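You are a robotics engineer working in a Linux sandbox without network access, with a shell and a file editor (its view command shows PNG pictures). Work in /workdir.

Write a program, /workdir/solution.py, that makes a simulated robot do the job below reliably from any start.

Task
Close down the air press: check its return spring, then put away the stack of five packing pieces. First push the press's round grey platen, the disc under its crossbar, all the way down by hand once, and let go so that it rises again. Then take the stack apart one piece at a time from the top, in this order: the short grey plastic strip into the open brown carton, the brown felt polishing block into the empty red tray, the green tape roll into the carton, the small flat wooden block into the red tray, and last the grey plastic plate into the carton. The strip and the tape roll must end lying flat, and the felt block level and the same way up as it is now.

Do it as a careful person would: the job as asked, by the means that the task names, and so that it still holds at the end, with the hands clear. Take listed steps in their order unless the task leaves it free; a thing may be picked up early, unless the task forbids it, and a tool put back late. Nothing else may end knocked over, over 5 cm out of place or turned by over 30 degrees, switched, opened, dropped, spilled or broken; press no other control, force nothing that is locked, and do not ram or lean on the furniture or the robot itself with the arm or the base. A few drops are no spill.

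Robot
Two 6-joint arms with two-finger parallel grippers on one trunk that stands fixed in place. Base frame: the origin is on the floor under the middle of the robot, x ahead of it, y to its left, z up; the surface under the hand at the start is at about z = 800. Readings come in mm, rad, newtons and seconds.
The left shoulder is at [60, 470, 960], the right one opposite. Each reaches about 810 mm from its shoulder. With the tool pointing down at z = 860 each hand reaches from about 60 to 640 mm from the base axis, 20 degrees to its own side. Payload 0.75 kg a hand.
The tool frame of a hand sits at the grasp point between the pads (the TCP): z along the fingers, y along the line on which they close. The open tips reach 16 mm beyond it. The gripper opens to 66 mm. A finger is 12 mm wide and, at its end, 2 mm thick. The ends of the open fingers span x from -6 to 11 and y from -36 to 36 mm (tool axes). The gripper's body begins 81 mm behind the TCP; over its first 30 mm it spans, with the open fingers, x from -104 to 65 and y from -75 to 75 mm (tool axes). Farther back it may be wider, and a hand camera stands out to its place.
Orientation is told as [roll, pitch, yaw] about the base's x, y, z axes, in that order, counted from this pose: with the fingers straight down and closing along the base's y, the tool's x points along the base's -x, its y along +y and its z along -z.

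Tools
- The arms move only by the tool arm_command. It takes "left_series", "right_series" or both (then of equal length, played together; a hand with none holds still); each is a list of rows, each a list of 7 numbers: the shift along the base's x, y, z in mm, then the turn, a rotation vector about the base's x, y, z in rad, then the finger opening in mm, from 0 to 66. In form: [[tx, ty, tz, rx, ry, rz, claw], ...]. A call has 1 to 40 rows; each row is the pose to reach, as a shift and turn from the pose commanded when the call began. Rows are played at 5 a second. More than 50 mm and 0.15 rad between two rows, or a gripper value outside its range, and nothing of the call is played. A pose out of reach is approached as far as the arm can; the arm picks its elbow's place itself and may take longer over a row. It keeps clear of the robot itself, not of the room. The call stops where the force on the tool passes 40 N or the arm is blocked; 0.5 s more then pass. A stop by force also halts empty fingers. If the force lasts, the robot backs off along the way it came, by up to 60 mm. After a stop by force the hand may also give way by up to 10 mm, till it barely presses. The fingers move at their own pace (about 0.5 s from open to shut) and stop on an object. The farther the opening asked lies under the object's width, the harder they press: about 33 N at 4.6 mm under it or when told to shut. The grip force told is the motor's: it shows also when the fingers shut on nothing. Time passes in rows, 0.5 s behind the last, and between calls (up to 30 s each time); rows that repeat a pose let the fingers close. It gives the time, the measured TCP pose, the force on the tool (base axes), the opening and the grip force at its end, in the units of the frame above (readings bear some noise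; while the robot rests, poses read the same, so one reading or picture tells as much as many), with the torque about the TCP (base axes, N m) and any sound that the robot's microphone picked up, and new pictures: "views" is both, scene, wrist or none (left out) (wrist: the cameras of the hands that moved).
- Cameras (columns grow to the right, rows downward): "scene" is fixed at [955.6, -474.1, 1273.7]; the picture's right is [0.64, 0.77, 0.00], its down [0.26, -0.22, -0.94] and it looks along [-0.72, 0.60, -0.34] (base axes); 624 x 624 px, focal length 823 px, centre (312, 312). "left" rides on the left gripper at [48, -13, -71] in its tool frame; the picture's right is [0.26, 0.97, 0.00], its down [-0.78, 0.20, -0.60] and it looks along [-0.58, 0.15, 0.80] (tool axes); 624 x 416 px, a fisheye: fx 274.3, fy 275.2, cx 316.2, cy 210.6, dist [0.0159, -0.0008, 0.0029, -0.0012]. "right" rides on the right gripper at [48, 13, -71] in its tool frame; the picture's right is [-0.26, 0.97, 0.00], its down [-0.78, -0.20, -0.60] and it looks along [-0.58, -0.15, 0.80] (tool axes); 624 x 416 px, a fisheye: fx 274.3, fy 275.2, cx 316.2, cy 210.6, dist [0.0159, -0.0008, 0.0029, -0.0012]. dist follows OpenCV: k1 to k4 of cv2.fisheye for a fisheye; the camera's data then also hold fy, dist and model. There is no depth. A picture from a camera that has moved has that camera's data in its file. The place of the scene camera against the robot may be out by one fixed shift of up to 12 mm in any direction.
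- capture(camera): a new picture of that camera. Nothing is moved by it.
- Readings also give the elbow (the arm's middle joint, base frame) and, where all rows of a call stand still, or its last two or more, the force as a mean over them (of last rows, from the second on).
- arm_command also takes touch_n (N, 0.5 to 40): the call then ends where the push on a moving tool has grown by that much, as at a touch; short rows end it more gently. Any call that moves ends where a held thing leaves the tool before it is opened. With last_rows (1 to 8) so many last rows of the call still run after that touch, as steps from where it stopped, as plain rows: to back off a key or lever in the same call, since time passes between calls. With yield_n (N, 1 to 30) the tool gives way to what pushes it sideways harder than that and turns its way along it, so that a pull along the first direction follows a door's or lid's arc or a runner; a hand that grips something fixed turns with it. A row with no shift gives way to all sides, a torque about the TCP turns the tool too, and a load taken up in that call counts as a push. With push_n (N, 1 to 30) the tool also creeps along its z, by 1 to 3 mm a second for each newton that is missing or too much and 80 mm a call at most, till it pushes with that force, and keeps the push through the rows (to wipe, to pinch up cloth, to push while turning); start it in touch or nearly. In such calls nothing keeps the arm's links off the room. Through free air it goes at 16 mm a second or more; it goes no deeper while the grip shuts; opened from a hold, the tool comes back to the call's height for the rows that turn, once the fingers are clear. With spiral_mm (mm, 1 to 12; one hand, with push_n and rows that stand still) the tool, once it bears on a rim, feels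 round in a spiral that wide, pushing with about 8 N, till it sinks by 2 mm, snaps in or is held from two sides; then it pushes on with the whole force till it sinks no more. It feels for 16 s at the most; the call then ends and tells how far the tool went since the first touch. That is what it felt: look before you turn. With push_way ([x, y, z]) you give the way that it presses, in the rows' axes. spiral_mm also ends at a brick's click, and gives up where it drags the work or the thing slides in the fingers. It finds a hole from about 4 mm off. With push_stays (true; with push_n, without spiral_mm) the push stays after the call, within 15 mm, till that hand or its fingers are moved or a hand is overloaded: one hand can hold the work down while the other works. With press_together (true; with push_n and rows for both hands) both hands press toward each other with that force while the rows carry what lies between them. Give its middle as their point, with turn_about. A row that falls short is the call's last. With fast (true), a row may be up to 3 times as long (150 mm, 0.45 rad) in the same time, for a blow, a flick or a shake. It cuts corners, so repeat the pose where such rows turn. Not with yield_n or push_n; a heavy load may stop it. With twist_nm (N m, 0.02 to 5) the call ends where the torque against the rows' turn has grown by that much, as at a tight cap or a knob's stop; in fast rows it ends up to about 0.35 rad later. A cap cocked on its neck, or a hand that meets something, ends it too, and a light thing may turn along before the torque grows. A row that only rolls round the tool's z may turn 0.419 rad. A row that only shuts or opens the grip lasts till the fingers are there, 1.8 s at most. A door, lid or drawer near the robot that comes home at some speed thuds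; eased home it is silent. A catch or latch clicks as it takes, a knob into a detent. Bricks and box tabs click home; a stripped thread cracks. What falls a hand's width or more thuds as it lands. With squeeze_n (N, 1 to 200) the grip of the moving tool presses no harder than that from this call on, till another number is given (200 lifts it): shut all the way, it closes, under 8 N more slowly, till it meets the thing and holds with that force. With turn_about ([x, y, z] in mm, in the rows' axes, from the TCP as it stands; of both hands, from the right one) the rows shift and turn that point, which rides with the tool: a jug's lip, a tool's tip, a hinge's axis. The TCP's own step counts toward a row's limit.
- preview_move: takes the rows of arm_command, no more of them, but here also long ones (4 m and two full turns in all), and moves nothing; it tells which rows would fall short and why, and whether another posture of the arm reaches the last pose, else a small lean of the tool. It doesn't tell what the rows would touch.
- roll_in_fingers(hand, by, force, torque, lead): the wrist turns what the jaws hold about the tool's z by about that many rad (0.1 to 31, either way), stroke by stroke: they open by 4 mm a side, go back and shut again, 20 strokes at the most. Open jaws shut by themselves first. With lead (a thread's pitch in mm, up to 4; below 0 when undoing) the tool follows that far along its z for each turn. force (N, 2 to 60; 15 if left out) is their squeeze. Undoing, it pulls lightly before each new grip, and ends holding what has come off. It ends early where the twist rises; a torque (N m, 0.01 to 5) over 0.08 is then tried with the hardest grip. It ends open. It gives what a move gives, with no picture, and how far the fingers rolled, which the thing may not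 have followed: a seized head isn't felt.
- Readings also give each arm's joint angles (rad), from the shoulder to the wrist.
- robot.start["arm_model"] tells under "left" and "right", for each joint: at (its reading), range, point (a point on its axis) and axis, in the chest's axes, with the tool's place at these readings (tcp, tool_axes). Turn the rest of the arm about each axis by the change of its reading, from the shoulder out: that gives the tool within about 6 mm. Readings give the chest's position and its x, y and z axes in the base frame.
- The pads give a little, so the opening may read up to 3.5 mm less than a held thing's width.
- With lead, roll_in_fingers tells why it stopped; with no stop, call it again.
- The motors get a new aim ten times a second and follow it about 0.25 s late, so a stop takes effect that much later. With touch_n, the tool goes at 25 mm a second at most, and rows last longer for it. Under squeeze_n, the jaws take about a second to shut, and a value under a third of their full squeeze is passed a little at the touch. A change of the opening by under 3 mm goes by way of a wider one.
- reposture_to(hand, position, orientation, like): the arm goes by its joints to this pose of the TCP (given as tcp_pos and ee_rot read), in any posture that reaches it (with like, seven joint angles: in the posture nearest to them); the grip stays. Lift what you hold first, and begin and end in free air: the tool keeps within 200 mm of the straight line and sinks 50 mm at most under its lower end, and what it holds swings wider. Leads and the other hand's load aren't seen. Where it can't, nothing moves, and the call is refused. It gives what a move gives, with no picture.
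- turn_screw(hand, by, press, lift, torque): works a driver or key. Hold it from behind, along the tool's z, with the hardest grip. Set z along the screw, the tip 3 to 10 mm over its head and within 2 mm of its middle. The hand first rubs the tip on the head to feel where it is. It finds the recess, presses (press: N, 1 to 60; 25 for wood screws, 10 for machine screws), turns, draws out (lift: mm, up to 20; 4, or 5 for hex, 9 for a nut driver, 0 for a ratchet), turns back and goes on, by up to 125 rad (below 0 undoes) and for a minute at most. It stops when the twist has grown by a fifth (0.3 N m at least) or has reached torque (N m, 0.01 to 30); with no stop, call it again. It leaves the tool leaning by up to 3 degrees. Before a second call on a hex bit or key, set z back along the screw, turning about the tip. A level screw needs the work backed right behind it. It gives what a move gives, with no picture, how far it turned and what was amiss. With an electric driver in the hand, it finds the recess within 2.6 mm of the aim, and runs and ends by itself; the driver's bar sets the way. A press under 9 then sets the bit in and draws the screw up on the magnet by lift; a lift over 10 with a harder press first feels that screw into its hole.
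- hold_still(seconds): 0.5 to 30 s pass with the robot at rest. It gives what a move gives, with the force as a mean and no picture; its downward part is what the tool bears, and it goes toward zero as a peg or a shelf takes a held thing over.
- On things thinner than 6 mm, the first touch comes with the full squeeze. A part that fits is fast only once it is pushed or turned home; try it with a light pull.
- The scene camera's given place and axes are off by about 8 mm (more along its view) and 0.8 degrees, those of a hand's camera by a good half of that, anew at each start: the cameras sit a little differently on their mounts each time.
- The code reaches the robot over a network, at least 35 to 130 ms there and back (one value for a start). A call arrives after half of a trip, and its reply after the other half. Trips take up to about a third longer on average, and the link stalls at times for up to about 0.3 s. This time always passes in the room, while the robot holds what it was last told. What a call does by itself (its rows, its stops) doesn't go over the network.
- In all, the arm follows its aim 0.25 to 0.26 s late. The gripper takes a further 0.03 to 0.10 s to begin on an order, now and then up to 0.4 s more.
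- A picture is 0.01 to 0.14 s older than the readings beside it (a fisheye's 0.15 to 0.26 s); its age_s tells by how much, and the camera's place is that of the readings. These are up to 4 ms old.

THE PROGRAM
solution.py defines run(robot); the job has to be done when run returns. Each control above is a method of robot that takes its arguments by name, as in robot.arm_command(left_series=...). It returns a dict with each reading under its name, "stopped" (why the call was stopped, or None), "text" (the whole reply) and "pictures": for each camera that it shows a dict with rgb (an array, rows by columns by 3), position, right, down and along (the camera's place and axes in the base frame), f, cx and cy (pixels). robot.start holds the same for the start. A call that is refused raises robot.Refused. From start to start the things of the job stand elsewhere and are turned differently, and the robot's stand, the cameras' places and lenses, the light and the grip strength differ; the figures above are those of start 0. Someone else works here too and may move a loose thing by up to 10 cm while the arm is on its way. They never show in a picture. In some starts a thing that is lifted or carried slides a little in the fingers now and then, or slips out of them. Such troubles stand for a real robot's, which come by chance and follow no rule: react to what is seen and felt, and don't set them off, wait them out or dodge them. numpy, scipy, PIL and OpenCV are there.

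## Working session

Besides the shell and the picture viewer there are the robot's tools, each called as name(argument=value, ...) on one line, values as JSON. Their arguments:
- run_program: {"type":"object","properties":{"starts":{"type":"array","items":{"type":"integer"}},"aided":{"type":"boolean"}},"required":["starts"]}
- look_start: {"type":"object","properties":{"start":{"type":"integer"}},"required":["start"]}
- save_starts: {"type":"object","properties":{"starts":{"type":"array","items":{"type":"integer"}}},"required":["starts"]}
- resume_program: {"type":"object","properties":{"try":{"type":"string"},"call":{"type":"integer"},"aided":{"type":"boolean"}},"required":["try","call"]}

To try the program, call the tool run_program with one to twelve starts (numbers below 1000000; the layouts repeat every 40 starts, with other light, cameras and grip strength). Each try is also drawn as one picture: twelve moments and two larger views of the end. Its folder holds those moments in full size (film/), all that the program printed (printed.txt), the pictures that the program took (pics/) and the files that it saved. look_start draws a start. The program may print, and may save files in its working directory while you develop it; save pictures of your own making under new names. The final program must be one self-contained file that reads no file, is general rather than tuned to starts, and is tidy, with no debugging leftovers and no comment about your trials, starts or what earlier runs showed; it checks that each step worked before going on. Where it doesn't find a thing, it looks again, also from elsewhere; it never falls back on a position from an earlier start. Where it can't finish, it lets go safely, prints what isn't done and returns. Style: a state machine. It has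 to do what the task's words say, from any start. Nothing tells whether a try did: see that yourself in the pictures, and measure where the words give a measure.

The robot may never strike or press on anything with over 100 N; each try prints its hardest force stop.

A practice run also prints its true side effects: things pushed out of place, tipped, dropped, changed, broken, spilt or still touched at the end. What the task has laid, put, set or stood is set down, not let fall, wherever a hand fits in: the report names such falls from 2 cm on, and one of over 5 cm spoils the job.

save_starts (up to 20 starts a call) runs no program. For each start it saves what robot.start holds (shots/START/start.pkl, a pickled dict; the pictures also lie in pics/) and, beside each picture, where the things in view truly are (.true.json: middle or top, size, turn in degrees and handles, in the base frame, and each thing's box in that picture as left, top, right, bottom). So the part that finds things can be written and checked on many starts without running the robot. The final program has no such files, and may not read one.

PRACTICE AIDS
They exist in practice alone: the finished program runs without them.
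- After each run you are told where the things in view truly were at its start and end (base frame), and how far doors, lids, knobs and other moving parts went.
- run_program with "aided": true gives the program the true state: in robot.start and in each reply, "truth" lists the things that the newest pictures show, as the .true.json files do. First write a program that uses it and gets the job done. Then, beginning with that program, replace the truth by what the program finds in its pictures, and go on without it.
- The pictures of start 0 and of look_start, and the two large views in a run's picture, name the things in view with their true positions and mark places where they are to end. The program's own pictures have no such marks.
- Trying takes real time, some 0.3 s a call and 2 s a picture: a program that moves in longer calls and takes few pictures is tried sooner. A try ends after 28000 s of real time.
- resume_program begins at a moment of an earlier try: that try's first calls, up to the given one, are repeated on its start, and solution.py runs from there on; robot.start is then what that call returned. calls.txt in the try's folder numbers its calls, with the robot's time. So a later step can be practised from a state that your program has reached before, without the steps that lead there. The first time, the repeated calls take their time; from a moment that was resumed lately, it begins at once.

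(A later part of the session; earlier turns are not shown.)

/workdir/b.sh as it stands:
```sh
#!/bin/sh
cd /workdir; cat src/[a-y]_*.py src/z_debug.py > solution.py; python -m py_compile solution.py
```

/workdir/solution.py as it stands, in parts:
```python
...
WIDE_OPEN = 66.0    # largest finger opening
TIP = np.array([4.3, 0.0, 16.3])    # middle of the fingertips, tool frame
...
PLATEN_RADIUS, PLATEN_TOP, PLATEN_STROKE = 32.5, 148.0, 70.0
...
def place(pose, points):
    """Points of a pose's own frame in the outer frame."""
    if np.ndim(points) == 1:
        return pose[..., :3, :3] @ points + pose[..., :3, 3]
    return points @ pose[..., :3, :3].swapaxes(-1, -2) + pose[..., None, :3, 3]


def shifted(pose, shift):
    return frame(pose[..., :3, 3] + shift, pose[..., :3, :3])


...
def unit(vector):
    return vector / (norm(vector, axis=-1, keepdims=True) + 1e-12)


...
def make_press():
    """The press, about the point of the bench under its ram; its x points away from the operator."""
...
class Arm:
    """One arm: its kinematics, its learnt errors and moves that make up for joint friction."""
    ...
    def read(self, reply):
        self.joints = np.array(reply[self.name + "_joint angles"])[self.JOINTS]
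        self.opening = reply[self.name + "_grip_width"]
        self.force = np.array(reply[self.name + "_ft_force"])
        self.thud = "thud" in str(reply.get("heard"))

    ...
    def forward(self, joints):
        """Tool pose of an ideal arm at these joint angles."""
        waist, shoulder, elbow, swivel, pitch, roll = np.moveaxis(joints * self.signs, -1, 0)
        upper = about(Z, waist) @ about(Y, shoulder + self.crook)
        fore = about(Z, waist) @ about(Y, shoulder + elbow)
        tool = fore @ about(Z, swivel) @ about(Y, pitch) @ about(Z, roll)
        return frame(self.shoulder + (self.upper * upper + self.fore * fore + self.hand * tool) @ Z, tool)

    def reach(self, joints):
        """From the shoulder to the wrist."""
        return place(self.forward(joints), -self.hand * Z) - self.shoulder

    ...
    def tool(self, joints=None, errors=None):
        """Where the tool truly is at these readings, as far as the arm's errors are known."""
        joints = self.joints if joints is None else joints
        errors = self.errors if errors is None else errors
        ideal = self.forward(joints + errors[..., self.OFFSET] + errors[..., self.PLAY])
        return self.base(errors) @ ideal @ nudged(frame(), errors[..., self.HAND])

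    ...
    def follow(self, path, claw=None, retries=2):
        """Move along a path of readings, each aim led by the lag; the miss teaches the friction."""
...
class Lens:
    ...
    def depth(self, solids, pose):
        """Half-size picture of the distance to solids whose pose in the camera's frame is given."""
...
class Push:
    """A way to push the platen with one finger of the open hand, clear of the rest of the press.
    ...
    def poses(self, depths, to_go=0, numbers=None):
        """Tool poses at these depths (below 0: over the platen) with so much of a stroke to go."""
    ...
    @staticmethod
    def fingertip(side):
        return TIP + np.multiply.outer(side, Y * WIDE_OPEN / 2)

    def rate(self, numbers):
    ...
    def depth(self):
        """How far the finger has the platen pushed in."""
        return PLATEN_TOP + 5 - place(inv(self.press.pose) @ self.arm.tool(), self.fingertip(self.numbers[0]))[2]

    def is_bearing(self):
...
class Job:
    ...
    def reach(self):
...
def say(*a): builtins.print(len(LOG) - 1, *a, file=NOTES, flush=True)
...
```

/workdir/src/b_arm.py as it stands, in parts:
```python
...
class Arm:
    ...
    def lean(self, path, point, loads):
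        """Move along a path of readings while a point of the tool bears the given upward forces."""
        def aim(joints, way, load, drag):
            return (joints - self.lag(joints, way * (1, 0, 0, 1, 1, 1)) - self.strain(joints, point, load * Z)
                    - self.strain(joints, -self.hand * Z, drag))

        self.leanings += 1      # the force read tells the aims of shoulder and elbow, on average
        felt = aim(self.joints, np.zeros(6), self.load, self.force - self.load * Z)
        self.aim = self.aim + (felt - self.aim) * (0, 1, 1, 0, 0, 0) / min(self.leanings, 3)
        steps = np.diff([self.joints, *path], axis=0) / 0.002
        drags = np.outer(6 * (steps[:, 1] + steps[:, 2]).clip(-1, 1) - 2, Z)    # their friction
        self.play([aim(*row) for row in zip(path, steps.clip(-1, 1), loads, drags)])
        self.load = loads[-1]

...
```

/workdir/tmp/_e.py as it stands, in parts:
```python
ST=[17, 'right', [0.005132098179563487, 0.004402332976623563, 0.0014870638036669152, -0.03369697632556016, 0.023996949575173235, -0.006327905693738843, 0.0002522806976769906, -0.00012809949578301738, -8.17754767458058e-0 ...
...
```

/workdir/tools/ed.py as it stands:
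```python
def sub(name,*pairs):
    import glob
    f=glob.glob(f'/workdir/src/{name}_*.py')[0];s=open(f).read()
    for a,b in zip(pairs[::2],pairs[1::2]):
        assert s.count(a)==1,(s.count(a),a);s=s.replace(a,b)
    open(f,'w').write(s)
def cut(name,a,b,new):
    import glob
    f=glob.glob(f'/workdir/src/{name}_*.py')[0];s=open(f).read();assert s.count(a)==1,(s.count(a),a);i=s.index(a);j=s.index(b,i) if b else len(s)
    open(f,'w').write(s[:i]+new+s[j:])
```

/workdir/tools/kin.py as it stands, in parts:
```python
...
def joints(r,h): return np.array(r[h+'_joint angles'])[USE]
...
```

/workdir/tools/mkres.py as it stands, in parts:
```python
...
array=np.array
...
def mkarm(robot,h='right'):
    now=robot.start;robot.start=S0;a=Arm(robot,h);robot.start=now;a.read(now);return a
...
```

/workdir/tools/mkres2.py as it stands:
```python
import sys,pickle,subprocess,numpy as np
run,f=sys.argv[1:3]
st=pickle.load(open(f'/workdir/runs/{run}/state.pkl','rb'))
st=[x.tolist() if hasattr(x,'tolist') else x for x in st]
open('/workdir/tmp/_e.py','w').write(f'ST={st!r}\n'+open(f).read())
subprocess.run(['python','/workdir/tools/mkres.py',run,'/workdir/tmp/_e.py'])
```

resume_program(try="027_start4", call=1)

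```text
start 4: the program ran to its end; ended at 2 s after 0 calls; force stops 0; side effects: none; picture: runs/028_start4/film.png
truly, at the start (base frame, mm): press platen middle [651.0, -193.0, 946.0], slid to -0.0 (shut 0.0, open 70.0); short grey plastic strip middle [360.0, -180.0, 882.0], turned -90.0 degrees; coaster carton middle [370.0, 14.0, 822.0], turned -82.0 degrees; felt polishing block middle [360.0, -180.0, 858.0], turned -90.0 degrees; red parts tray middle [302.0, -361.0, 816.0], turned -154.0 degrees; insulating tape middle [360.0, -180.0, 832.0], turned -90.0 degrees; wooden packing piece middle [360.0, -180.0, 819.0], turned -90.0 degrees; grey plastic plate middle [360.0, -180.0, 807.0], turned -90.0 degrees; clamp pad middle [527.0, -284.0, 830.0], slid to -0.0 (shut 0.0, open 30.0); grooved pine coaster middle [555.0, 505.0, 806.0], turned -82.0 degrees; cork pad middle [565.0, 365.0, 811.0], turned -90.0 degrees
truly, at the end (base frame, mm): press platen middle [651.0, -193.0, 946.0], slid to -0.0 (shut 0.0, open 70.0); short grey plastic strip middle [360.0, -180.0, 882.0], turned -90.0 degrees; coaster carton middle [370.0, 14.0, 822.0], turned -82.0 degrees; felt polishing block middle [360.0, -180.0, 858.0], turned -90.0 degrees; red parts tray middle [302.0, -361.0, 816.0], turned -154.0 degrees; insulating tape middle [360.0, -180.0, 832.0], turned -90.0 degrees; wooden packing piece middle [360.0, -180.0, 819.0], turned -90.0 degrees; grey plastic plate middle [360.0, -180.0, 807.0], turned -90.0 degrees; clamp pad middle [527.0, -284.0, 830.0], slid to -0.0 (shut 0.0, open 30.0); grooved pine coaster middle [555.0, 505.0, 806.0], turned -82.0 degrees; cork pad middle [565.0, 365.0, 811.0], turned -90.0 degrees;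 cork pad middle [566.0, 363.0, 808.0], turned -93.0 degrees; tools drawer middle [357.0, 457.0, 675.0], slid to 0.0 (shut 0.0, open 340.0); cork pad middle [566.0, 366.0, 805.0], turned -88.0 degrees; green cork tray middle [565.0, 365.0, 809.0], turned -90.0 degrees
truly, parts that move: press platen slides from 0 (shut) to 70 (open) mm: -0 at the start, -0 to -0 on the way, -0 at the end; clamp pad slides from 0 (shut) to 30 (open) mm: -0 at the start, -0 to -0 on the way, -0 at the end; tools drawer slides from 0 (shut) to 340 (open) mm: 0 at the start, 0 to 0 on the way, 0 at the end
Traceback (most recent call last):
  File "solution.py", line 1494, in run
    try: real_run(Spy(robot))
         ~~~~~~~~^^^^^^^^^^^^
  File "solution.py", line 1498, in real_run
    a=Arm(robot,'right')
  File "solution.py", line 303, in __init__
    picture = robot.start["pictures"][name]
              ~~~~~~~~~~~~~~~~~~~~~~~^^^^^^
KeyError: 'right'
```

run_program(starts=[2], aided=true)

```text
start 2: the program ran to its end; ended at 91 s after 100 calls; force stops 0; side effects: none; picture: runs/029_start2/film.png
truly, at the start (base frame, mm): press platen middle [701.0, -143.0, 946.0], slid to -0.0 (shut 0.0, open 70.0); short grey plastic strip middle [410.0, -130.0, 882.0], turned -90.0 degrees; coaster carton middle [448.0, 25.0, 822.0], turned -31.0 degrees; felt polishing block middle [410.0, -130.0, 858.0], turned -90.0 degrees; red parts tray middle [387.0, -280.0, 816.0], turned 0.0 degrees; insulating tape middle [410.0, -130.0, 832.0], turned -90.0 degrees; wooden packing piece middle [410.0, -130.0, 819.0], turned -90.0 degrees; grey plastic plate middle [410.0, -130.0, 807.0], turned -90.0 degrees; clamp pad middle [577.0, -234.0, 830.0], slid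 to -0.0 (shut 0.0, open 30.0); pine blank middle [622.0, 147.0, 834.0], turned -88.0 degrees
truly, at the end (base frame, mm): press platen middle [701.0, -143.0, 946.0], slid to -0.0 (shut 0.0, open 70.0); short grey plastic strip middle [410.0, -130.0, 882.0], turned -90.0 degrees; coaster carton middle [448.0, 25.0, 822.0], turned -31.0 degrees; felt polishing block middle [410.0, -130.0, 858.0], turned -90.0 degrees; red parts tray middle [387.0, -280.0, 816.0], turned 0.0 degrees; insulating tape middle [410.0, -130.0, 832.0], turned -90.0 degrees; wooden packing piece middle [410.0, -130.0, 819.0], turned -90.0 degrees; grey plastic plate middle [410.0, -130.0, 807.0], turned -90.0 degrees; pine blank middle [622.0, 147.0, 834.0], turned -88.0 degrees; clamp pad middle [577.0, -234.0, 830.0], slid to -0.0 (shut 0.0, open 30.0); grooved pine coaster middle [719.0, -265.0, 864.0], turned -90.0 degrees
truly, parts that move: press platen slides from 0 (shut) to 70 (open) mm: -0 at the start, -0 to -0 on the way, -0 at the end; clamp pad slides from 0 (shut) to 30 (open) mm: -0 at the start, -0 to -0 on the way, -0 at the end
still -27/413 -26/411 -24/411
roll.15 -24/406 -8/406 -21/408 11/410 16/418 8/415 14/425 -3/424 -3/424 -29/420 2/420 11/420
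roll.01 -8/424 -8/424 -19/424 13/424 21/432 4/425 2/429 -20/429 -29/420 5/418 -27/418 5/418
shift 0.05 4/418 3/418 4/418 2/418 2/418 1/418 2/418 2/420 1/420 1/420 -0/420 0/420
shift 0.3 3/420 2/420 3/420 3/420 -5/420 -4/420 -6/420 -5/420 -20/420 -10/418 0/418 1/418
shift 1 -22/418 -30/417 -12/415 -22/415 -15/415 8/415 -13/415 -16/415 -1/415 13/415 2/415 -7/415
shift 4 4/415 -9/410 11/415 16/417 -11/418 -3/417 -7/418 -11/417 -24/417 -27/413 13/413 -9/413
shift 14 12/415 -15/413 -19/415 22/425 -19/425 -25/420 -31/399 1/396 14/404 18/417 8/422 16/425
roll.15 20/427 18/427 6/427 27/439 -18/439 9/439 -22/429 7/429 -6/429 16/429 -24/429 12/429
```

```bash
cd /workdir && cat > tmp/exp12.py <<'E'
def real_run(robot):
    a=Arm(robot,'right')
    q=a.joints.copy();q[:]=[0.55,0.55,a.crook+0.42,0.6,0.8,0.0]
    a.follow(np.linspace(a.joints,q,20)[1:])
    def F():
        u=unit(a.reach(a.joints));return '%.0f/%d'%(u@a.force,1e3*(a.joints[2]-a.crook)-400)
    def rows(r):
        rep=robot.arm_command(right_series=[list(map(float,x))+[66] for x in r]);a.read(rep);return ('!' if rep['stopped'] else '')+F()
    z=a.forward(a.aim)[:3,2];t=unit(np.cross(Z,a.reach(a.joints)))
    P=builtins.print;k=np.arange(1,5)[:,None]
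    for s in (0.2,0.3,0.45,0.6,0.9):
        P('shift',s,*[rows(k*np.r_[t*s*(-1)**i,0,0,0]) for i in range(8)])
    for s in (0.0005,0.001,0.0019,0.003,0.0045,0.007):
        P('roll',s,*[rows(k*np.r_[0,0,0,z*s*(-1)**i]) for i in range(8)])
E
cat src/[a-y]_*.py src/z_debug.py tmp/exp12.py > solution.py
```

```text
(no output)
```

run_program(starts=[2], aided=true)

```text
start 2: the program ran to its end; ended at 133 s after 89 calls; force stops 0; side effects: none; picture: runs/030_start2/film.png
truly, at the start (base frame, mm): press platen middle [701.0, -143.0, 946.0], slid to -0.0 (shut 0.0, open 70.0); short grey plastic strip middle [410.0, -130.0, 882.0], turned -90.0 degrees; coaster carton middle [448.0, 25.0, 822.0], turned -31.0 degrees; felt polishing block middle [410.0, -130.0, 858.0], turned -90.0 degrees; red parts tray middle [387.0, -280.0, 816.0], turned 0.0 degrees; insulating tape middle [410.0, -130.0, 832.0], turned -90.0 degrees; wooden packing piece middle [410.0, -130.0, 819.0], turned -90.0 degrees; grey plastic plate middle [410.0, -130.0, 807.0], turned -90.0 degrees; clamp pad middle [577.0, -234.0, 830.0], slid to -0.0 (shut 0.0, open 30.0); pine blank middle [622.0, 147.0, 834.0], turned -88.0 degrees
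truly, at the end (base frame, mm): press platen middle [701.0, -143.0, 946.0], slid to -0.0 (shut 0.0, open 70.0); short grey plastic strip middle [410.0, -130.0, 882.0], turned -90.0 degrees; coaster carton middle [448.0, 25.0, 822.0], turned -31.0 degrees; felt polishing block middle [410.0, -130.0, 858.0], turned -90.0 degrees; red parts tray middle [387.0, -280.0, 816.0], turned 0.0 degrees; insulating tape middle [410.0, -130.0, 832.0], turned -90.0 degrees; wooden packing piece middle [410.0, -130.0, 819.0], turned -90.0 degrees; grey plastic plate middle [410.0, -130.0, 807.0], turned -90.0 degrees; pine blank middle [622.0, 147.0, 834.0], turned -88.0 degrees; clamp pad middle [577.0, -234.0, 830.0], slid to -0.0 (shut 0.0, open 30.0)
truly, parts that move: press platen slides from 0 (shut) to 70 (open) mm: -0 at the start, -0 to -0 on the way, -0 at the end; clamp pad slides from 0 (shut) to 30 (open) mm: -0 at the start, -0 to -0 on the way, -0 at the end
shift 0.2 16/24 -16/24 15/25 -12/25 -33/22 -33/18 -3/18 -1/18
shift 0.3 13/18 16/22 13/22 -29/22 -33/15 17/20 17/22 12/25
shift 0.45 -11/25 2/25 -19/24 -1/24 -8/24 2/24 -19/24 -0/24
shift 0.6 -11/25 -17/24 14/25 17/27 2/27 12/27 1/27 -20/27
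shift 0.9 -26/25 1/25 3/25 -13/24 -20/24 2/24 -17/22 20/29
roll 0.0005 3/31 3/31 -9/29 -21/24 -18/24 -16/22 -14/22 19/24
roll 0.001 1/24 1/24 1/24 -26/22 -23/20 -20/20 -3/18 -2/18
roll 0.0019 -8/18 -18/18 -19/17 -7/17 -6/17 -4/17 -4/17 -4/15
roll 0.003 -31/10 22/27 -6/27 -5/27 13/22 -12/20 -25/20 -30/11
roll 0.0045 15/11 -17/15 -14/15 -7/15 18/15 -29/10 2/29 -13/29
roll 0.007 -26/18 21/22 10/22 23/31 17/24 16/20 -18/20 23/29
```

```bash
cd /workdir && cat tools/mkres.py && cat > tmp/e.py <<'E'
from ed import *
sub('d','''    def fingertip(side):
        return TIP + np.multiply.outer(side, Y * WIDE_OPEN / 2)
''','''    def fingertip(side, opening=WIDE_OPEN):
        return TIP + np.multiply.outer(side, Y * opening / 2)
''','''        return PLATEN_TOP + 5 - place(inv(self.press.pose) @ self.arm.tool(), self.fingertip(self.numbers[0]))[2]
''','''        fingertip = place(self.arm.tool(), self.fingertip(self.numbers[0], self.arm.opening))
        return PLATEN_TOP + 5 - place(inv(self.press.pose), fingertip)[2]
''')
E
PYTHONPATH=tools python tmp/e.py; cat > tmp/exp13.py <<'E'
def run(robot):
    a=mkarm(robot,ST[1]);a.errors,a.aim,a.stiction=map(np.array,ST[2:5]);press=make_press();press.pose=np.array(ST[5])
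    p=Push(a,press);say(p.merit,p.numbers*[1,1,1,57,57,57,100])
    def do(f,*x,**k):
        try: f(*x,**k);return True
        except Blocked: return False
    def short(ok):
        u=unit(a.reach(a.joints));t=unit(np.cross(Z,u))
        return ('' if ok else 'TRIP%s/%d '%((LOG[-1]['stopped'] or '')[15:17].strip(),len(LOG[-1]['args']['right_series'])))+'d%.1f s%d b%d F%.0f,%.0f'%(p.depth(),a.joints[1]*1e3-1000,(a.joints[2]-a.crook)*1e3,u@a.force,np.cross(u,t)@a.force)+'T'*a.thud
    do(a.move,shifted(a.tool(),30*Z),10);do(a.move,p.poses([-30],38)[0],10)
    for i in range(4):
        if do(a.move,p.poses([-9],38)[0],8,within=2.5): break
    say(short(do(p.stroke)))
    for rep in range(8):
      for flex,rows,load in ((.0025,2,23),(.0025,4,23),(.0025,8,23),(.004,4,23),(.001,4,23),(.0025,4,20)):
        p.FLEX=flex;out=[]
        for i in range(4):
            ok=do(p.glide,36,36);out.append(short(ok) if ok else 'X')
            if ok: break
        d=np.linspace(36,72,rows+1)[1:];out.append(short(do(p.bear,d,72-d,load+.15*d)))
        say('R',flex,rows,load,' | '.join(out))
E
./b.sh; python tools/mkres2.py 020_start3 tmp/exp13.py; tail -5 solution.py
```

```text
import sys,pickle,glob,numpy as np
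run,f=sys.argv[1:3]
S=pickle.load(open(f'/workdir/runs/{run}/log.pkl','rb'))[0]
S={k:v for k,v in S.items() if k not in('text','truth')}
S['pictures']={c:{k:(np.asarray(v).tolist()) for k,v in p.items() if k!='rgb'} for c,p in S['pictures'].items()}
src=''.join(open(f).read() for f in sorted(glob.glob('/workdir/src/[a-d]_*.py')))
src+=f'''
array=np.array
S0={S!r}
for p in S0['pictures'].values(): p['rgb']=np.zeros((416,624,3),'u1')
def mkarm(robot,h='right'):
    now=robot.start;robot.start=S0;a=Arm(robot,h);robot.start=now;a.read(now);return a
def info(a):
    P=a.forward(a.joints);u=unit(place(P,-a.hand*Z)-a.shoulder);t=unit(np.cross(Z,u))
    return 'q',(a.joints*1e3).round().astype(int),P[:3,3],'Fr,t,p',np.array([u,t,np.cross(u,t)])@a.force,'|%.0f|'%norm(a.force)
'''+open(f).read()+open('/workdir/src/z_debug.py').read()
open('/workdir/solution.py','w').write(src)
real_run = run
def run(robot):
    try: real_run(Spy(robot))
    except Exception: say(traceback.format_exc()); builtins.print(traceback.format_exc())
    finally: say('wall robot %.0f all %.0f cpu %.0f' % (WALL[0], time.time() - WALL[1], time.process_time())); pickle.dump(LOG, open('log.pkl', 'wb')); pickle.dump(SNAP, open('snap.pkl', 'wb'))
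```

resume_program(try="020_start3", call=17)

```text
start 3: the program crashed; ended at 65 s after 0 calls; force stops 0; side effects: press ram is still touched; picture: runs/031_start3/film.png
truly, at the start (base frame, mm): press platen middle [701.0, -93.0, 946.0], slid to -0.0 (shut 0.0, open 70.0); short grey plastic strip middle [410.0, -80.0, 882.0], turned -90.0 degrees; coaster carton middle [466.0, 76.0, 822.0], turned -171.0 degrees; felt polishing block middle [410.0, -80.0, 858.0], turned -90.0 degrees; red parts tray middle [349.0, -269.0, 816.0], turned 163.0 degrees; insulating tape middle [410.0, -80.0, 832.0], turned -90.0 degrees; wooden packing piece middle [410.0, -80.0, 819.0], turned -90.0 degrees; grey plastic plate middle [410.0, -80.0, 807.0], turned -90.0 degrees; clamp pad middle [577.0, -184.0, 830.0], slid to -0.0 (shut 0.0, open 30.0); pine blank middle [622.0, 197.0, 834.0], turned -88.0 degrees
truly, at the end (base frame, mm): press platen middle [701.0, -93.0, 946.0], slid to -0.0 (shut 0.0, open 70.0); short grey plastic strip middle [410.0, -80.0, 882.0], turned -90.0 degrees; coaster carton middle [466.0, 76.0, 822.0], turned -171.0 degrees; felt polishing block middle [410.0, -80.0, 858.0], turned -90.0 degrees; red parts tray middle [349.0, -269.0, 816.0], turned 163.0 degrees; insulating tape middle [410.0, -80.0, 832.0], turned -90.0 degrees; wooden packing piece middle [410.0, -80.0, 819.0], turned -90.0 degrees; grey plastic plate middle [410.0, -80.0, 807.0], turned -90.0 degrees; grooved pine coaster middle [719.0, -214.0, 864.0], turned -90.0 degrees; clamp pad middle [577.0, -184.0, 830.0], slid to -0.0 (shut 0.0, open 30.0); pine blank middle [622.0, 197.0, 834.0], turned -88.0 degrees; pine blank middle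 [621.0, 197.0, 822.0], turned -88.0 degrees; blue glue dauber middle [740.0, 195.0, 826.0], turned -80.0 degrees; transfer pusher middle [731.0, -319.0, 873.0], slid to -0.0 (shut 0.0, open 122.0); black suction head middle [703.0, -345.0, 885.0], turned -90.0 degrees; black vacuum lever middle [863.0, 215.0, 883.0], turned to -25.0 degrees (shut -25.0, open 25.0)
truly, parts that move: press platen slides from 0 (shut) to 70 (open) mm: -0 at the start, -0 to -0 on the way, -0 at the end; clamp pad slides from 0 (shut) to 30 (open) mm: -0 at the start, -0 to -0 on the way, -0 at the end; transfer pusher slides from 0 (shut) to 122 (open) mm: -0 at the start, -0 to -0 on the way, -0 at the end; black vacuum lever turns from -25 (shut) to 25 (open) degrees: -25 at the start, -25 to -25 on the way, -25 at the end
Traceback (most recent call last):
  File "solution.py", line 1223, in <module>
    wrap(Job, '__init__', lambda s, r, *a: JOB.append(s))
         ^^^
NameError: name 'Job' is not defined. Did you mean: 'JOB'?
```

```bash
cd /workdir; head -3 runs/031*/notes.txt; grep " R " runs/031*/notes.txt | cut -d' ' -f3- | sort -s -k1,3
```

```text
(no output)
```

```bash
cd /workdir && sed -i 's/\[a-d\]/[a-e]/' tools/mkres.py && python tools/mkres2.py 020_start3 tmp/exp13.py; python -c "import solution"
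```

```text
(no output)
```

resume_program(try="020_start3", call=17)

```text
start 3: the program ran to its end; ended at 276 s after 112 calls; force stops 37, the hardest at 46 N; side effects: press ram is still touched; picture: runs/032_start3/film.png
truly, at the start (base frame, mm): press platen middle [701.0, -93.0, 946.0], slid to -0.0 (shut 0.0, open 70.0); short grey plastic strip middle [410.0, -80.0, 882.0], turned -90.0 degrees; coaster carton middle [466.0, 76.0, 822.0], turned -171.0 degrees; felt polishing block middle [410.0, -80.0, 858.0], turned -90.0 degrees; red parts tray middle [349.0, -269.0, 816.0], turned 163.0 degrees; insulating tape middle [410.0, -80.0, 832.0], turned -90.0 degrees; wooden packing piece middle [410.0, -80.0, 819.0], turned -90.0 degrees; grey plastic plate middle [410.0, -80.0, 807.0], turned -90.0 degrees; clamp pad middle [577.0, -184.0, 830.0], slid to -0.0 (shut 0.0, open 30.0); pine blank middle [622.0, 197.0, 834.0], turned -88.0 degrees
truly, at the end (base frame, mm): press platen middle [701.0, -93.0, 882.0], slid to 64.1 (shut 0.0, open 70.0); short grey plastic strip middle [410.0, -80.0, 882.0], turned -90.0 degrees; coaster carton middle [466.0, 76.0, 822.0], turned -171.0 degrees; felt polishing block middle [410.0, -80.0, 858.0], turned -90.0 degrees; red parts tray middle [349.0, -269.0, 816.0], turned 163.0 degrees; insulating tape middle [410.0, -80.0, 832.0], turned -90.0 degrees; wooden packing piece middle [410.0, -80.0, 819.0], turned -90.0 degrees; grey plastic plate middle [410.0, -80.0, 807.0], turned -90.0 degrees; grooved pine coaster middle [719.0, -214.0, 864.0], turned -90.0 degrees; pine blank middle [622.0, 197.0, 834.0], turned -88.0 degrees; pine blank middle [621.0, 197.0, 822.0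], turned -88.0 degrees; blue glue dauber middle [740.0, 195.0, 826.0], turned -80.0 degrees; transfer pusher middle [731.0, -319.0, 873.0], slid to -0.0 (shut 0.0, open 122.0); black suction head middle [703.0, -345.0, 885.0], turned -90.0 degrees; blue parts box middle [620.0, 255.0, 822.0], turned -90.0 degrees; black vacuum lever middle [863.0, 215.0, 883.0], turned to -25.0 degrees (shut -25.0, open 25.0)
truly, parts that move: press platen slides from 0 (shut) to 70 (open) mm: -0 at the start, -0 to 69.6 on the way, 64.1 at the end; clamp pad slides from 0 (shut) to 30 (open) mm: -0 at the start, -0 to -0 on the way, -0 at the end; transfer pusher slides from 0 (shut) to 122 (open) mm: -0 at the start, -0 to -0 on the way, -0 at the end; black vacuum lever turns from -25 (shut) to 25 (open) degrees: -25 at the start, -25 to -25 on the way, -25 at the end
```

```bash
cd /workdir; head -3 runs/032*/notes.txt; grep " R " runs/032*/notes.txt | cut -d' ' -f3- | sort -s -k1,3
```

```text
0 -0.1625841592120234 [ -1.   -4.3  23.8 -35.2  48.6  14.5  36.2]
5  d-1.9 at -4,27 F3,14
6  d39.9 at -10,27 F1,24
0.001 4 23 d38.9 s80 b427 F17,14 | d66.7 s75 b380 F-16,33
0.001 4 23 d44.5 s87 b427 F6,16 | d69.8 s72 b392 F-15,28
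0.001 4 23 d45.4 s94 b413 F-6,16 | TRIP5/5 d50.0 s63 b418 F5,5
0.001 4 23 d38.1 s79 b432 F14,16 | d68.9 s73 b394 F10,29
0.001 4 23 d31.5 s70 b432 F13,19 | TRIP5/5 d60.0 s59 b394 F-2,6
0.001 4 23 d44.6 s91 b418 F-5,18 | TRIP5/5 d46.3 s68 b399 F19,5
0.001 4 23 X | d45.3 s100 b404 F-11,22 | TRIP5/5 d58.0 s72 b385 F-6,7
0.001 4 23 d44.8 s89 b425 F18,17 | TRIP5/5 d58.5 s72 b387 F20,4
0.0025 2 23 d36.9 s91 b460 F7,21 | d66.6 s75 b376 F-16,30
0.0025 2 23 d38.2 s94 b452 F22,18 | d67.0 s75 b380 F-14,31
0.0025 2 23 X | d37.9 s84 b469 F9,19 | TRIP5/5 d58.4 s58 b410 F13,5
0.0025 2 23 d37.1 s96 b448 F6,17 | TRIP5/5 d56.3 s66 b406 F-4,6
0.0025 2 23 d38.0 s98 b448 F9,16 | TRIP5/5 d57.5 s68 b396 F-2,5
0.0025 2 23 d36.9 s103 b438 F17,17 | d69.2 s82 b378 F2,30
0.0025 2 23 d37.8 s84 b471 F12,19 | d67.6 s65 b403 F2,31
0.0025 2 23 d37.4 s105 b434 F20,17 | d68.7 s73 b392 F-8,29
0.0025 4 20 X | d37.2 s80 b474 F13,19 | d64.0 s72 b378 F-8,29
0.0025 4 20 d36.9 s93 b458 F16,18 | d59.4 s68 b376 F-6,31
0.0025 4 20 d37.7 s87 b464 F19,19 | d62.6 s68 b385 F-17,29
0.0025 4 20 d37.1 s98 b446 F-0,20 | d61.6 s72 b376 F-20,29
0.0025 4 20 d37.7 s77 b481 F5,19 | d62.4 s68 b389 F-1,30
0.0025 4 20 d39.0 s93 b448 F12,20 | TRIP5/5 d57.3 s65 b368 F-0,4
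0.0025 4 20 d36.8 s80 b476 F20,17 | d65.0 s68 b392 F-7,28
0.0025 4 20 d38.5 s86 b467 F7,21 | d65.3 s73 b385 F9,28
0.0025 4 23 X | d38.0 s79 b481 F21,18 | d68.4 s68 b394 F6,30T
0.0025 4 23 X | d36.1 s80 b474 F23,20 | TRIP6/6 d59.0 s65 b401 F9,6
0.0025 4 23 d37.4 s89 b460 F7,18 | TRIP6/6 d59.5 s59 b406 F4,5
0.0025 4 23 d37.9 s87 b462 F-6,19 | TRIP6/6 d56.9 s65 b410 F6,6
0.0025 4 23 d36.4 s82 b474 F17,17 | TRIP6/6 d60.4 s63 b389 F2,5
0.0025 4 23 X | d39.0 s84 b467 F14,20 | TRIP6/6 d58.1 s66 b383 F-3,2
0.0025 4 23 d37.7 s98 b448 F18,17 | TRIP6/6 d54.2 s65 b378 F24,4
0.0025 4 23 d37.9 s107 b431 F5,17 | d68.9 s80 b380 F4,31
0.0025 8 23 X | d37.6 s82 b471 F18,20 | TRIP5/9 d40.1 s75 b446 F-5,4
0.0025 8 23 d37.3 s82 b469 F11,17 | d68.7 s68 b399 F-15,33
0.0025 8 23 d36.6 s82 b472 F11,19 | d69.4 s73 b394 F-4,33
0.0025 8 23 d37.0 s86 b471 F25,17 | TRIP9/9 d62.1 s63 b401 F-1,7
0.0025 8 23 d38.5 s79 b476 F4,19 | d66.4 s61 b401 F-17,32
0.0025 8 23 d37.2 s87 b464 F24,23 | TRIP9/9 d58.3 s70 b387 F24,4
0.0025 8 23 d36.8 s84 b469 F23,20 | TRIP9/9 d59.5 s68 b389 F5,7
0.0025 8 23 d37.7 s108 b425 F8,16 | TRIP3/10 d33.7 s93 b445 F-9,4
0.004 4 23 d30.5 s75 b518 F10,22 | TRIP7/7 d50.5 s61 b424 F18,6
0.004 4 23 X | d29.0 s68 b530 F0,24 | TRIP7/7 d56.5 s52 b408 F18,5
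0.004 4 23 X | d28.1 s77 b516 F16,21 | TRIP7/7 d57.4 s52 b403 F-4,6
0.004 4 23 d29.0 s63 b546 F14,21 | TRIP7/7 d48.3 s51 b403 F-3,5
0.004 4 23 X | d29.6 s66 b539 F13,23 | TRIP6/7 d36.6 s56 b425 F11,4
0.004 4 23 d29.3 s77 b521 F15,22 | TRIP7/7 d56.1 s58 b387 F-0,4
0.004 4 23 d29.9 s72 b527 F9,20 | d66.3 s63 b403 F-12,33
0.004 4 23 d28.2 s75 b521 F7,20 | TRIP7/7 d56.8 s58 b406 F4,5
```

```bash
cd /workdir && cat > tmp/e.py <<'E'
from ed import *
sub('b','''steps.clip(-1, 1), loads, drags)])''','''steps.clip(-1, 1), loads, drags)], rest=0)''')
E
PYTHONPATH=tools python tmp/e.py; sed -i 's/((.0025,2,23).*:$/((.002,5,23),(.002,9,23),(.001,5,24),(.002,5,26)):/' tmp/exp13.py; python tools/mkres2.py 020_start3 tmp/exp13.py; python -c "import solution"
```

```text
(no output)
```

resume_program(try="020_start3", call=17)

```text
start 3: the program ran to its end; ended at 196 s after 76 calls; force stops 31, the hardest at 52 N; side effects: press ram is still touched; picture: runs/033_start3/film.png
truly, at the start (base frame, mm): press platen middle [701.0, -93.0, 946.0], slid to -0.0 (shut 0.0, open 70.0); short grey plastic strip middle [410.0, -80.0, 882.0], turned -90.0 degrees; coaster carton middle [466.0, 76.0, 822.0], turned -171.0 degrees; felt polishing block middle [410.0, -80.0, 858.0], turned -90.0 degrees; red parts tray middle [349.0, -269.0, 816.0], turned 163.0 degrees; insulating tape middle [410.0, -80.0, 832.0], turned -90.0 degrees; wooden packing piece middle [410.0, -80.0, 819.0], turned -90.0 degrees; grey plastic plate middle [410.0, -80.0, 807.0], turned -90.0 degrees; clamp pad middle [577.0, -184.0, 830.0], slid to -0.0 (shut 0.0, open 30.0); pine blank middle [622.0, 197.0, 834.0], turned -88.0 degrees
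truly, at the end (base frame, mm): press platen middle [701.0, -93.0, 889.0], slid to 56.3 (shut 0.0, open 70.0); short grey plastic strip middle [410.0, -80.0, 882.0], turned -90.0 degrees; coaster carton middle [466.0, 76.0, 822.0], turned -171.0 degrees; felt polishing block middle [410.0, -80.0, 858.0], turned -90.0 degrees; red parts tray middle [349.0, -269.0, 816.0], turned 163.0 degrees; insulating tape middle [410.0, -80.0, 832.0], turned -90.0 degrees; wooden packing piece middle [410.0, -80.0, 819.0], turned -90.0 degrees; grey plastic plate middle [410.0, -80.0, 807.0], turned -90.0 degrees; grooved pine coaster middle [719.0, -214.0, 864.0], turned -90.0 degrees; pine blank middle [622.0, 197.0, 834.0], turned -88.0 degrees; pine blank middle [621.0, 197.0, 822.0], turned -88.0 degrees; blue glue dauber middle [740.0, 195.0, 826.0], turned -80.0 degrees; transfer pusher middle [731.0, -319.0, 873.0], slid to -0.0 (shut 0.0, open 122.0); black suction head middle [703.0, -345.0, 885.0], turned -90.0 degrees; blue parts box middle [620.0, 255.0, 822.0], turned -90.0 degrees; black vacuum lever middle [863.0, 215.0, 883.0], turned to -25.0 degrees (shut -25.0, open 25.0)
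truly, parts that move: press platen slides from 0 (shut) to 70 (open) mm: -0 at the start, -0 to 69.2 on the way, 56.3 at the end; clamp pad slides from 0 (shut) to 30 (open) mm: -0 at the start, -0 to -0 on the way, -0 at the end; transfer pusher slides from 0 (shut) to 122 (open) mm: -0 at the start, -0 to -0 on the way, -0 at the end; black vacuum lever turns from -25 (shut) to 25 (open) degrees: -25 at the start, -25 to -25 on the way, -25 at the end
```

```bash
cd /workdir; grep " R " runs/033*/notes.txt | cut -d' ' -f3- | sort -s -k1,3
```

```text
0.001 5 24 d46.6 s115 b375 F2,18 | TRIP5/5 d52.4 s84 b385 F9,5
0.001 5 24 d43.0 s91 b415 F12,15 | TRIP5/5 d61.3 s73 b371 F-7,5
0.001 5 24 d44.3 s86 b432 F20,17 | TRIP5/5 d53.7 s65 b410 F12,3
0.001 5 24 d25.6 s75 b394 F-15,11 | TRIP4/7 d28.8 s75 b403 F-8,2
0.001 5 24 d46.1 s86 b434 F20,15 | TRIP5/5 d53.0 s72 b403 F24,3
0.001 5 24 d44.6 s89 b425 F25,16 | TRIP5/5 d56.7 s80 b385 F18,3
0.001 5 24 d35.2 s86 b404 F-3,19 | TRIP5/5 d52.2 s77 b399 F-6,5
0.001 5 24 X | d45.7 s89 b424 F13,19 | TRIP5/5 d53.0 s68 b403 F14,4
0.002 5 23 X | d28.6 s72 b445 F1,25 | TRIP5/5 d58.6 s59 b385 F-4,6
0.002 5 23 d35.7 s89 b436 F4,22 | TRIP4/5 d40.1 s84 b418 F16,2
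0.002 5 23 d40.6 s84 b457 F10,17 | d69.2 s73 b392 F-14,31
0.002 5 23 d32.7 s79 b457 F24,17 | TRIP5/5 d50.7 s70 b410 F12,3
0.002 5 23 d40.3 s84 b455 F13,18 | d69.8 s75 b385 F-16,30
0.002 5 23 d40.4 s91 b446 F-0,22 | d68.8 s77 b383 F13,32
0.002 5 23 d40.3 s91 b441 F10,22 | TRIP5/5 d53.0 s80 b397 F-6,4
0.002 5 23 d39.5 s86 b457 F17,18 | TRIP5/5 d56.4 s65 b417 F5,5
0.002 5 26 d40.9 s84 b457 F-0,19 | TRIP5/6 d42.1 s70 b436 F21,2
0.002 5 26 d40.9 s84 b457 F23,19 | TRIP6/6 d52.7 s73 b403 F-5,6
0.002 5 26 d41.3 s89 b445 F-1,20 | TRIP4/6 d36.9 s73 b450 F-11,6
0.002 5 26 d26.2 s79 b439 F21,21 | TRIP6/6 d44.8 s72 b422 F-1,5
0.002 5 26 d39.9 s91 b446 F8,19 | TRIP6/6 d58.0 s61 b408 F9,2
0.002 5 26 d41.6 s93 b441 F14,21 | TRIP6/6 d47.1 s77 b417 F4,1
0.002 5 26 d40.3 s82 b462 F27,18 | TRIP6/6 d60.2 s65 b418 F-5,6
0.002 5 26 d40.5 s80 b462 F-14,21 | TRIP6/6 d56.8 s65 b408 F-5,5
0.002 9 23 d40.5 s84 b453 F13,17 | d70.8 s72 b396 F5,26T
0.002 9 23 d35.1 s87 b436 F5,19 | TRIP8/9 d49.8 s72 b411 F-5,5
0.002 9 23 X | d41.6 s82 b457 F-4,20 | TRIP9/9 d63.3 s61 b396 F4,5
0.002 9 23 d40.9 s91 b441 F2,21 | TRIP3/9 d37.5 s72 b455 F-11,6
0.002 9 23 d41.2 s100 b427 F14,17 | TRIP9/9 d57.7 s65 b397 F2,7
0.002 9 23 X | d40.8 s86 b448 F5,18 | TRIP9/9 d57.4 s63 b413 F-9,4
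0.002 9 23 d41.8 s87 b452 F14,18 | TRIP6/9 d45.2 s72 b438 F-6,5
0.002 9 23 d40.3 s87 b448 F7,18 | d69.0 s68 b397 F-1,34
```

```bash
cd /workdir && python - <<'E'
s=open('tmp/exp13.py').read()
s=s[:s.index('    for rep in')]+'''    for rep in range(9):
      for name,flex,rows,d0,E,end,l0,l1 in (('A',.002,6,40,80,80,25,30),('B',.002,6,43,85,85,22,27),('C',.002,5,36,72,72,24,31),('D',.002,6,36,73,73,21,34),('E',.002,6,37,75,81,21,30)):
        p.FLEX=flex;out=[]
        for i in range(4):
            ok=do(p.glide,d0,E-d0);out.append(short(ok).split()[0] if ok else 'X')
            if ok: break
        d=np.linspace(d0,end,rows+1)[1:];ok=do(p.bear,d,E-d,np.linspace(l0,l1,rows));out.append(short(ok))
        if ok and p.depth()<68.5:
            d=d[-1:]+71-p.depth();ok=do(p.bear,d,E-d,np.array([l1+1.]));out.append(short(ok))
        say('R',name,' | '.join(out))
'''
open('tmp/exp13.py','w').write(s)
E
python tools/mkres2.py 020_start3 tmp/exp13.py; python -c "import solution"
```

```text
(no output)
```

resume_program(try="020_start3", call=17)

```text
start 3: the program ran to its end; ended at 307 s after 144 calls; force stops 68, the hardest at 56 N; side effects: none; picture: runs/034_start3/film.png
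truly, at the start (base frame, mm): press platen middle [701.0, -93.0, 946.0], slid to -0.0 (shut 0.0, open 70.0); short grey plastic strip middle [410.0, -80.0, 882.0], turned -90.0 degrees; coaster carton middle [466.0, 76.0, 822.0], turned -171.0 degrees; felt polishing block middle [410.0, -80.0, 858.0], turned -90.0 degrees; red parts tray middle [349.0, -269.0, 816.0], turned 163.0 degrees; insulating tape middle [410.0, -80.0, 832.0], turned -90.0 degrees; wooden packing piece middle [410.0, -80.0, 819.0], turned -90.0 degrees; grey plastic plate middle [410.0, -80.0, 807.0], turned -90.0 degrees; clamp pad middle [577.0, -184.0, 830.0], slid to -0.0 (shut 0.0, open 30.0); pine blank middle [622.0, 197.0, 834.0], turned -88.0 degrees
truly, at the end (base frame, mm): press platen middle [701.0, -93.0, 946.0], slid to -0.0 (shut 0.0, open 70.0); short grey plastic strip middle [410.0, -80.0, 882.0], turned -90.0 degrees; coaster carton middle [466.0, 76.0, 822.0], turned -171.0 degrees; felt polishing block middle [410.0, -80.0, 858.0], turned -90.0 degrees; red parts tray middle [349.0, -269.0, 816.0], turned 163.0 degrees; insulating tape middle [410.0, -80.0, 832.0], turned -90.0 degrees; wooden packing piece middle [410.0, -80.0, 819.0], turned -90.0 degrees; grey plastic plate middle [410.0, -80.0, 807.0], turned -90.0 degrees; grooved pine coaster middle [719.0, -214.0, 864.0], turned -90.0 degrees; pine blank middle [622.0, 197.0, 834.0], turned -88.0 degrees; pine blank middle [621.0, 197.0, 822.0], turned -88.0 degrees; blue glue dauber middle [740.0, 195.0, 826.0], turned -80.0 degrees; transfer pusher middle [731.0, -319.0, 873.0], slid to -0.0 (shut 0.0, open 122.0); black suction head middle [703.0, -345.0, 885.0], turned -90.0 degrees; blue parts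 box middle [620.0, 255.0, 822.0], turned -90.0 degrees; black vacuum lever middle [863.0, 215.0, 883.0], turned to -25.0 degrees (shut -25.0, open 25.0)
truly, parts that move: press platen slides from 0 (shut) to 70 (open) mm: -0 at the start, -0 to 70 on the way, -0 at the end; clamp pad slides from 0 (shut) to 30 (open) mm: -0 at the start, -0 to -0 on the way, -0 at the end; transfer pusher slides from 0 (shut) to 122 (open) mm: -0 at the start, -0 to -0 on the way, -0 at the end; black vacuum lever turns from -25 (shut) to 25 (open) degrees: -25 at the start, -25 to -25 on the way, -25 at the end
```

```bash
cd /workdir; grep " R " runs/034*/notes.txt | cut -d' ' -f3- | sort -s -k1,1
```

```text
A d35.6 | TRIP6/6 d54.1 s77 b371 F-9,6
A d38.8 | d69.7 s75 b390 F-12,27
A d38.0 | d67.2 s79 b378 F-12,28 | TRIP1/1 d61.4 s70 b380 F-10,8
A d38.2 | d70.2 s70 b401 F-7,28
A d43.8 | d69.1 s66 b403 F11,25
A X | X | X | X | d66.6 s66 b392 F0,38 | TRIP1/1 d68.6 s63 b389 F18,1
A X | X | X | X | TRIP8/8 d55.1 s68 b413 F3,1
A d42.0 | d68.0 s82 b356 F-10,28 | TRIP1/1 d68.5 s72 b371 F-12,0
A X | d41.2 | d68.2 s70 b383 F14,29 | TRIP1/1 d65.2 s61 b387 F-26,3
B d36.1 | d63.1 s75 b378 F-14,28 | TRIP1/1 d60.3 s66 b375 F-8,8T
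B d36.0 | d60.4 s73 b378 F-10,32 | TRIP2/2 d55.4 s66 b368 F18,3
B d36.7 | d66.1 s75 b387 F-6,26 | TRIP1/1 d61.3 s68 b385 F-2,6
B d36.6 | TRIP6/6 d53.7 s73 b363 F-8,4
B d43.7 | d69.2 s82 b378 F9,20
B X | X | X | X | d67.2 s75 b378 F10,37 | TRIP1/1 d64.7 s70 b380 F-25,2
B X | X | X | X | TRIP5/8 d41.8 s86 b445 F19,2
B X | X | X | X | TRIP5/8 d42.4 s77 b457 F-0,0
B X | X | d41.7 | d69.7 s84 b364 F3,29
C d41.2 | d63.6 s61 b401 F-6,26 | d68.9 s58 b387 F13,31
C d39.7 | d69.8 s77 b389 F17,26
C d39.6 | d64.3 s70 b392 F25,28 | TRIP1/1 d57.1 s59 b397 F1,5
C d40.2 | d65.9 s72 b390 F12,28 | TRIP1/1 d63.7 s63 b369 F-5,6
C d46.4 | TRIP3/5 d45.4 s91 b420 F-30,3
C X | d40.4 | d67.9 s65 b394 F15,36 | TRIP1/1 d66.7 s65 b376 F-25,2
C d39.6 | d65.7 s56 b408 F11,32 | TRIP1/1 d70.2 s58 b389 F17,-0
C d40.9 | d66.6 s75 b373 F11,34 | TRIP1/1 d63.7 s68 b376 F-10,3
C d45.7 | TRIP5/5 d67.3 s84 b363 F-14,3
D X | d39.4 | d70.9 s72 b392 F-7,29
D X | d38.8 | TRIP6/6 d58.3 s61 b383 F-5,6
D d40.4 | d70.5 s72 b394 F-12,30
D d40.7 | TRIP6/6 d59.0 s63 b404 F16,5
D X | X | d41.5 | TRIP6/6 d56.6 s68 b417 F24,-0
D d41.1 | TRIP6/6 d64.2 s63 b394 F-24,2
D d39.8 | TRIP6/6 d65.6 s61 b394 F-20,2
D d41.8 | TRIP6/6 d67.0 s58 b403 F-22,3
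D X | d44.4 | d74.2 s75 b378 F-3,32
E X | d39.4 | TRIP6/6 d58.0 s58 b373 F-7,6
E d39.3 | TRIP6/6 d58.0 s49 b390 F13,5
E d38.7 | TRIP6/6 d52.6 s54 b375 F25,4
E d37.7 | d66.0 s65 b375 F-5,31 | TRIP1/1 d79.4 s73 b352 F-25,8
E X | X | d42.2 | TRIP6/6 d70.2 s61 b380 F-16,2
E d40.7 | TRIP6/6 d69.5 s75 b359 F3,1
E X | d41.2 | d72.0 s75 b350 F-10,36
E X | d41.4 | d74.3 s72 b363 F6,33
E X | X | d44.4 | d76.1 s73 b371 F-1,29
```

```bash
cd /workdir && grep -v STOP runs/034*/notes.txt | awk '/ R /{printf "[%s]\n",$3;next}/SOUND/{printf "THUD ";next}{printf "%s:%s@%s ",$1,$2,$4}' | sed -n '1,36p'
```

```text
0:-0.1625841592120234@-1. 7:d0.0@-5,27 8:d36.1@-10,26 8:d36.1@b383 9:d35.6@-6,28 [A]
11:d36.1@-6,23 12:d63.1@-5,23 THUD [B]
14:d41.2@-6,26 15:d63.6@-8,24 16:d68.9@-9,31 [C]
18:d39.4@-7,25 19:d70.9@-9,25 [D]
21:d39.4@-7,16 [E]
23:d38.8@-6,25 24:d69.7@-7,24 [A]
25:d36.0@-5,10 26:d60.4@-5,21 [B]
28:d39.7@-5,24 29:d69.8@-7,24 [C]
31:d38.8@-8,21 [D]
33:d39.3@-8,21 [E]
35:d38.0@-6,25 36:d67.2@-6,24 [A]
38:d36.7@-7,21 39:d66.1@-7,22 [B]
41:d39.6@-7,23 42:d64.3@-7,23 [C]
44:d40.4@-6,23 45:d70.5@-10,22 [D]
46:d38.7@-7,11 [E]
48:d38.2@-6,25 49:d70.2@-7,24 [A]
50:d36.6@-5,12 [B]
52:d40.2@-7,21 53:d65.9@-8,23 [C]
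55:d40.7@-8,23 [D]
57:d37.7@-6,22 58:d66.0@-8,28 [E]
60:d43.8@-11,7 61:d69.1@-9,24 [A]
62:d43.7@-10,7 63:d69.2@-5,27 [B]
64:d46.4@-6,13 [C]
68:d41.5@-8,16 [D]
72:d42.2@-10,15 [E]
78:d66.6@-9,33 [A]
84:d67.2@-7,33 [B]
87:d40.4@-10,17 88:d67.9@-10,35 [C]
90:d41.1@-10,15 [D]
92:d40.7@-9,15 [E]
[A]
[B]
104:d39.6@-8,18 105:d65.7@-10,36 [C]
107:d39.8@-9,18 [D]
110:d41.2@-9,17 111:d72.0@-10,41 [E]
112:d42.0@-8,17 113:d68.0@-8,33 [A]
```

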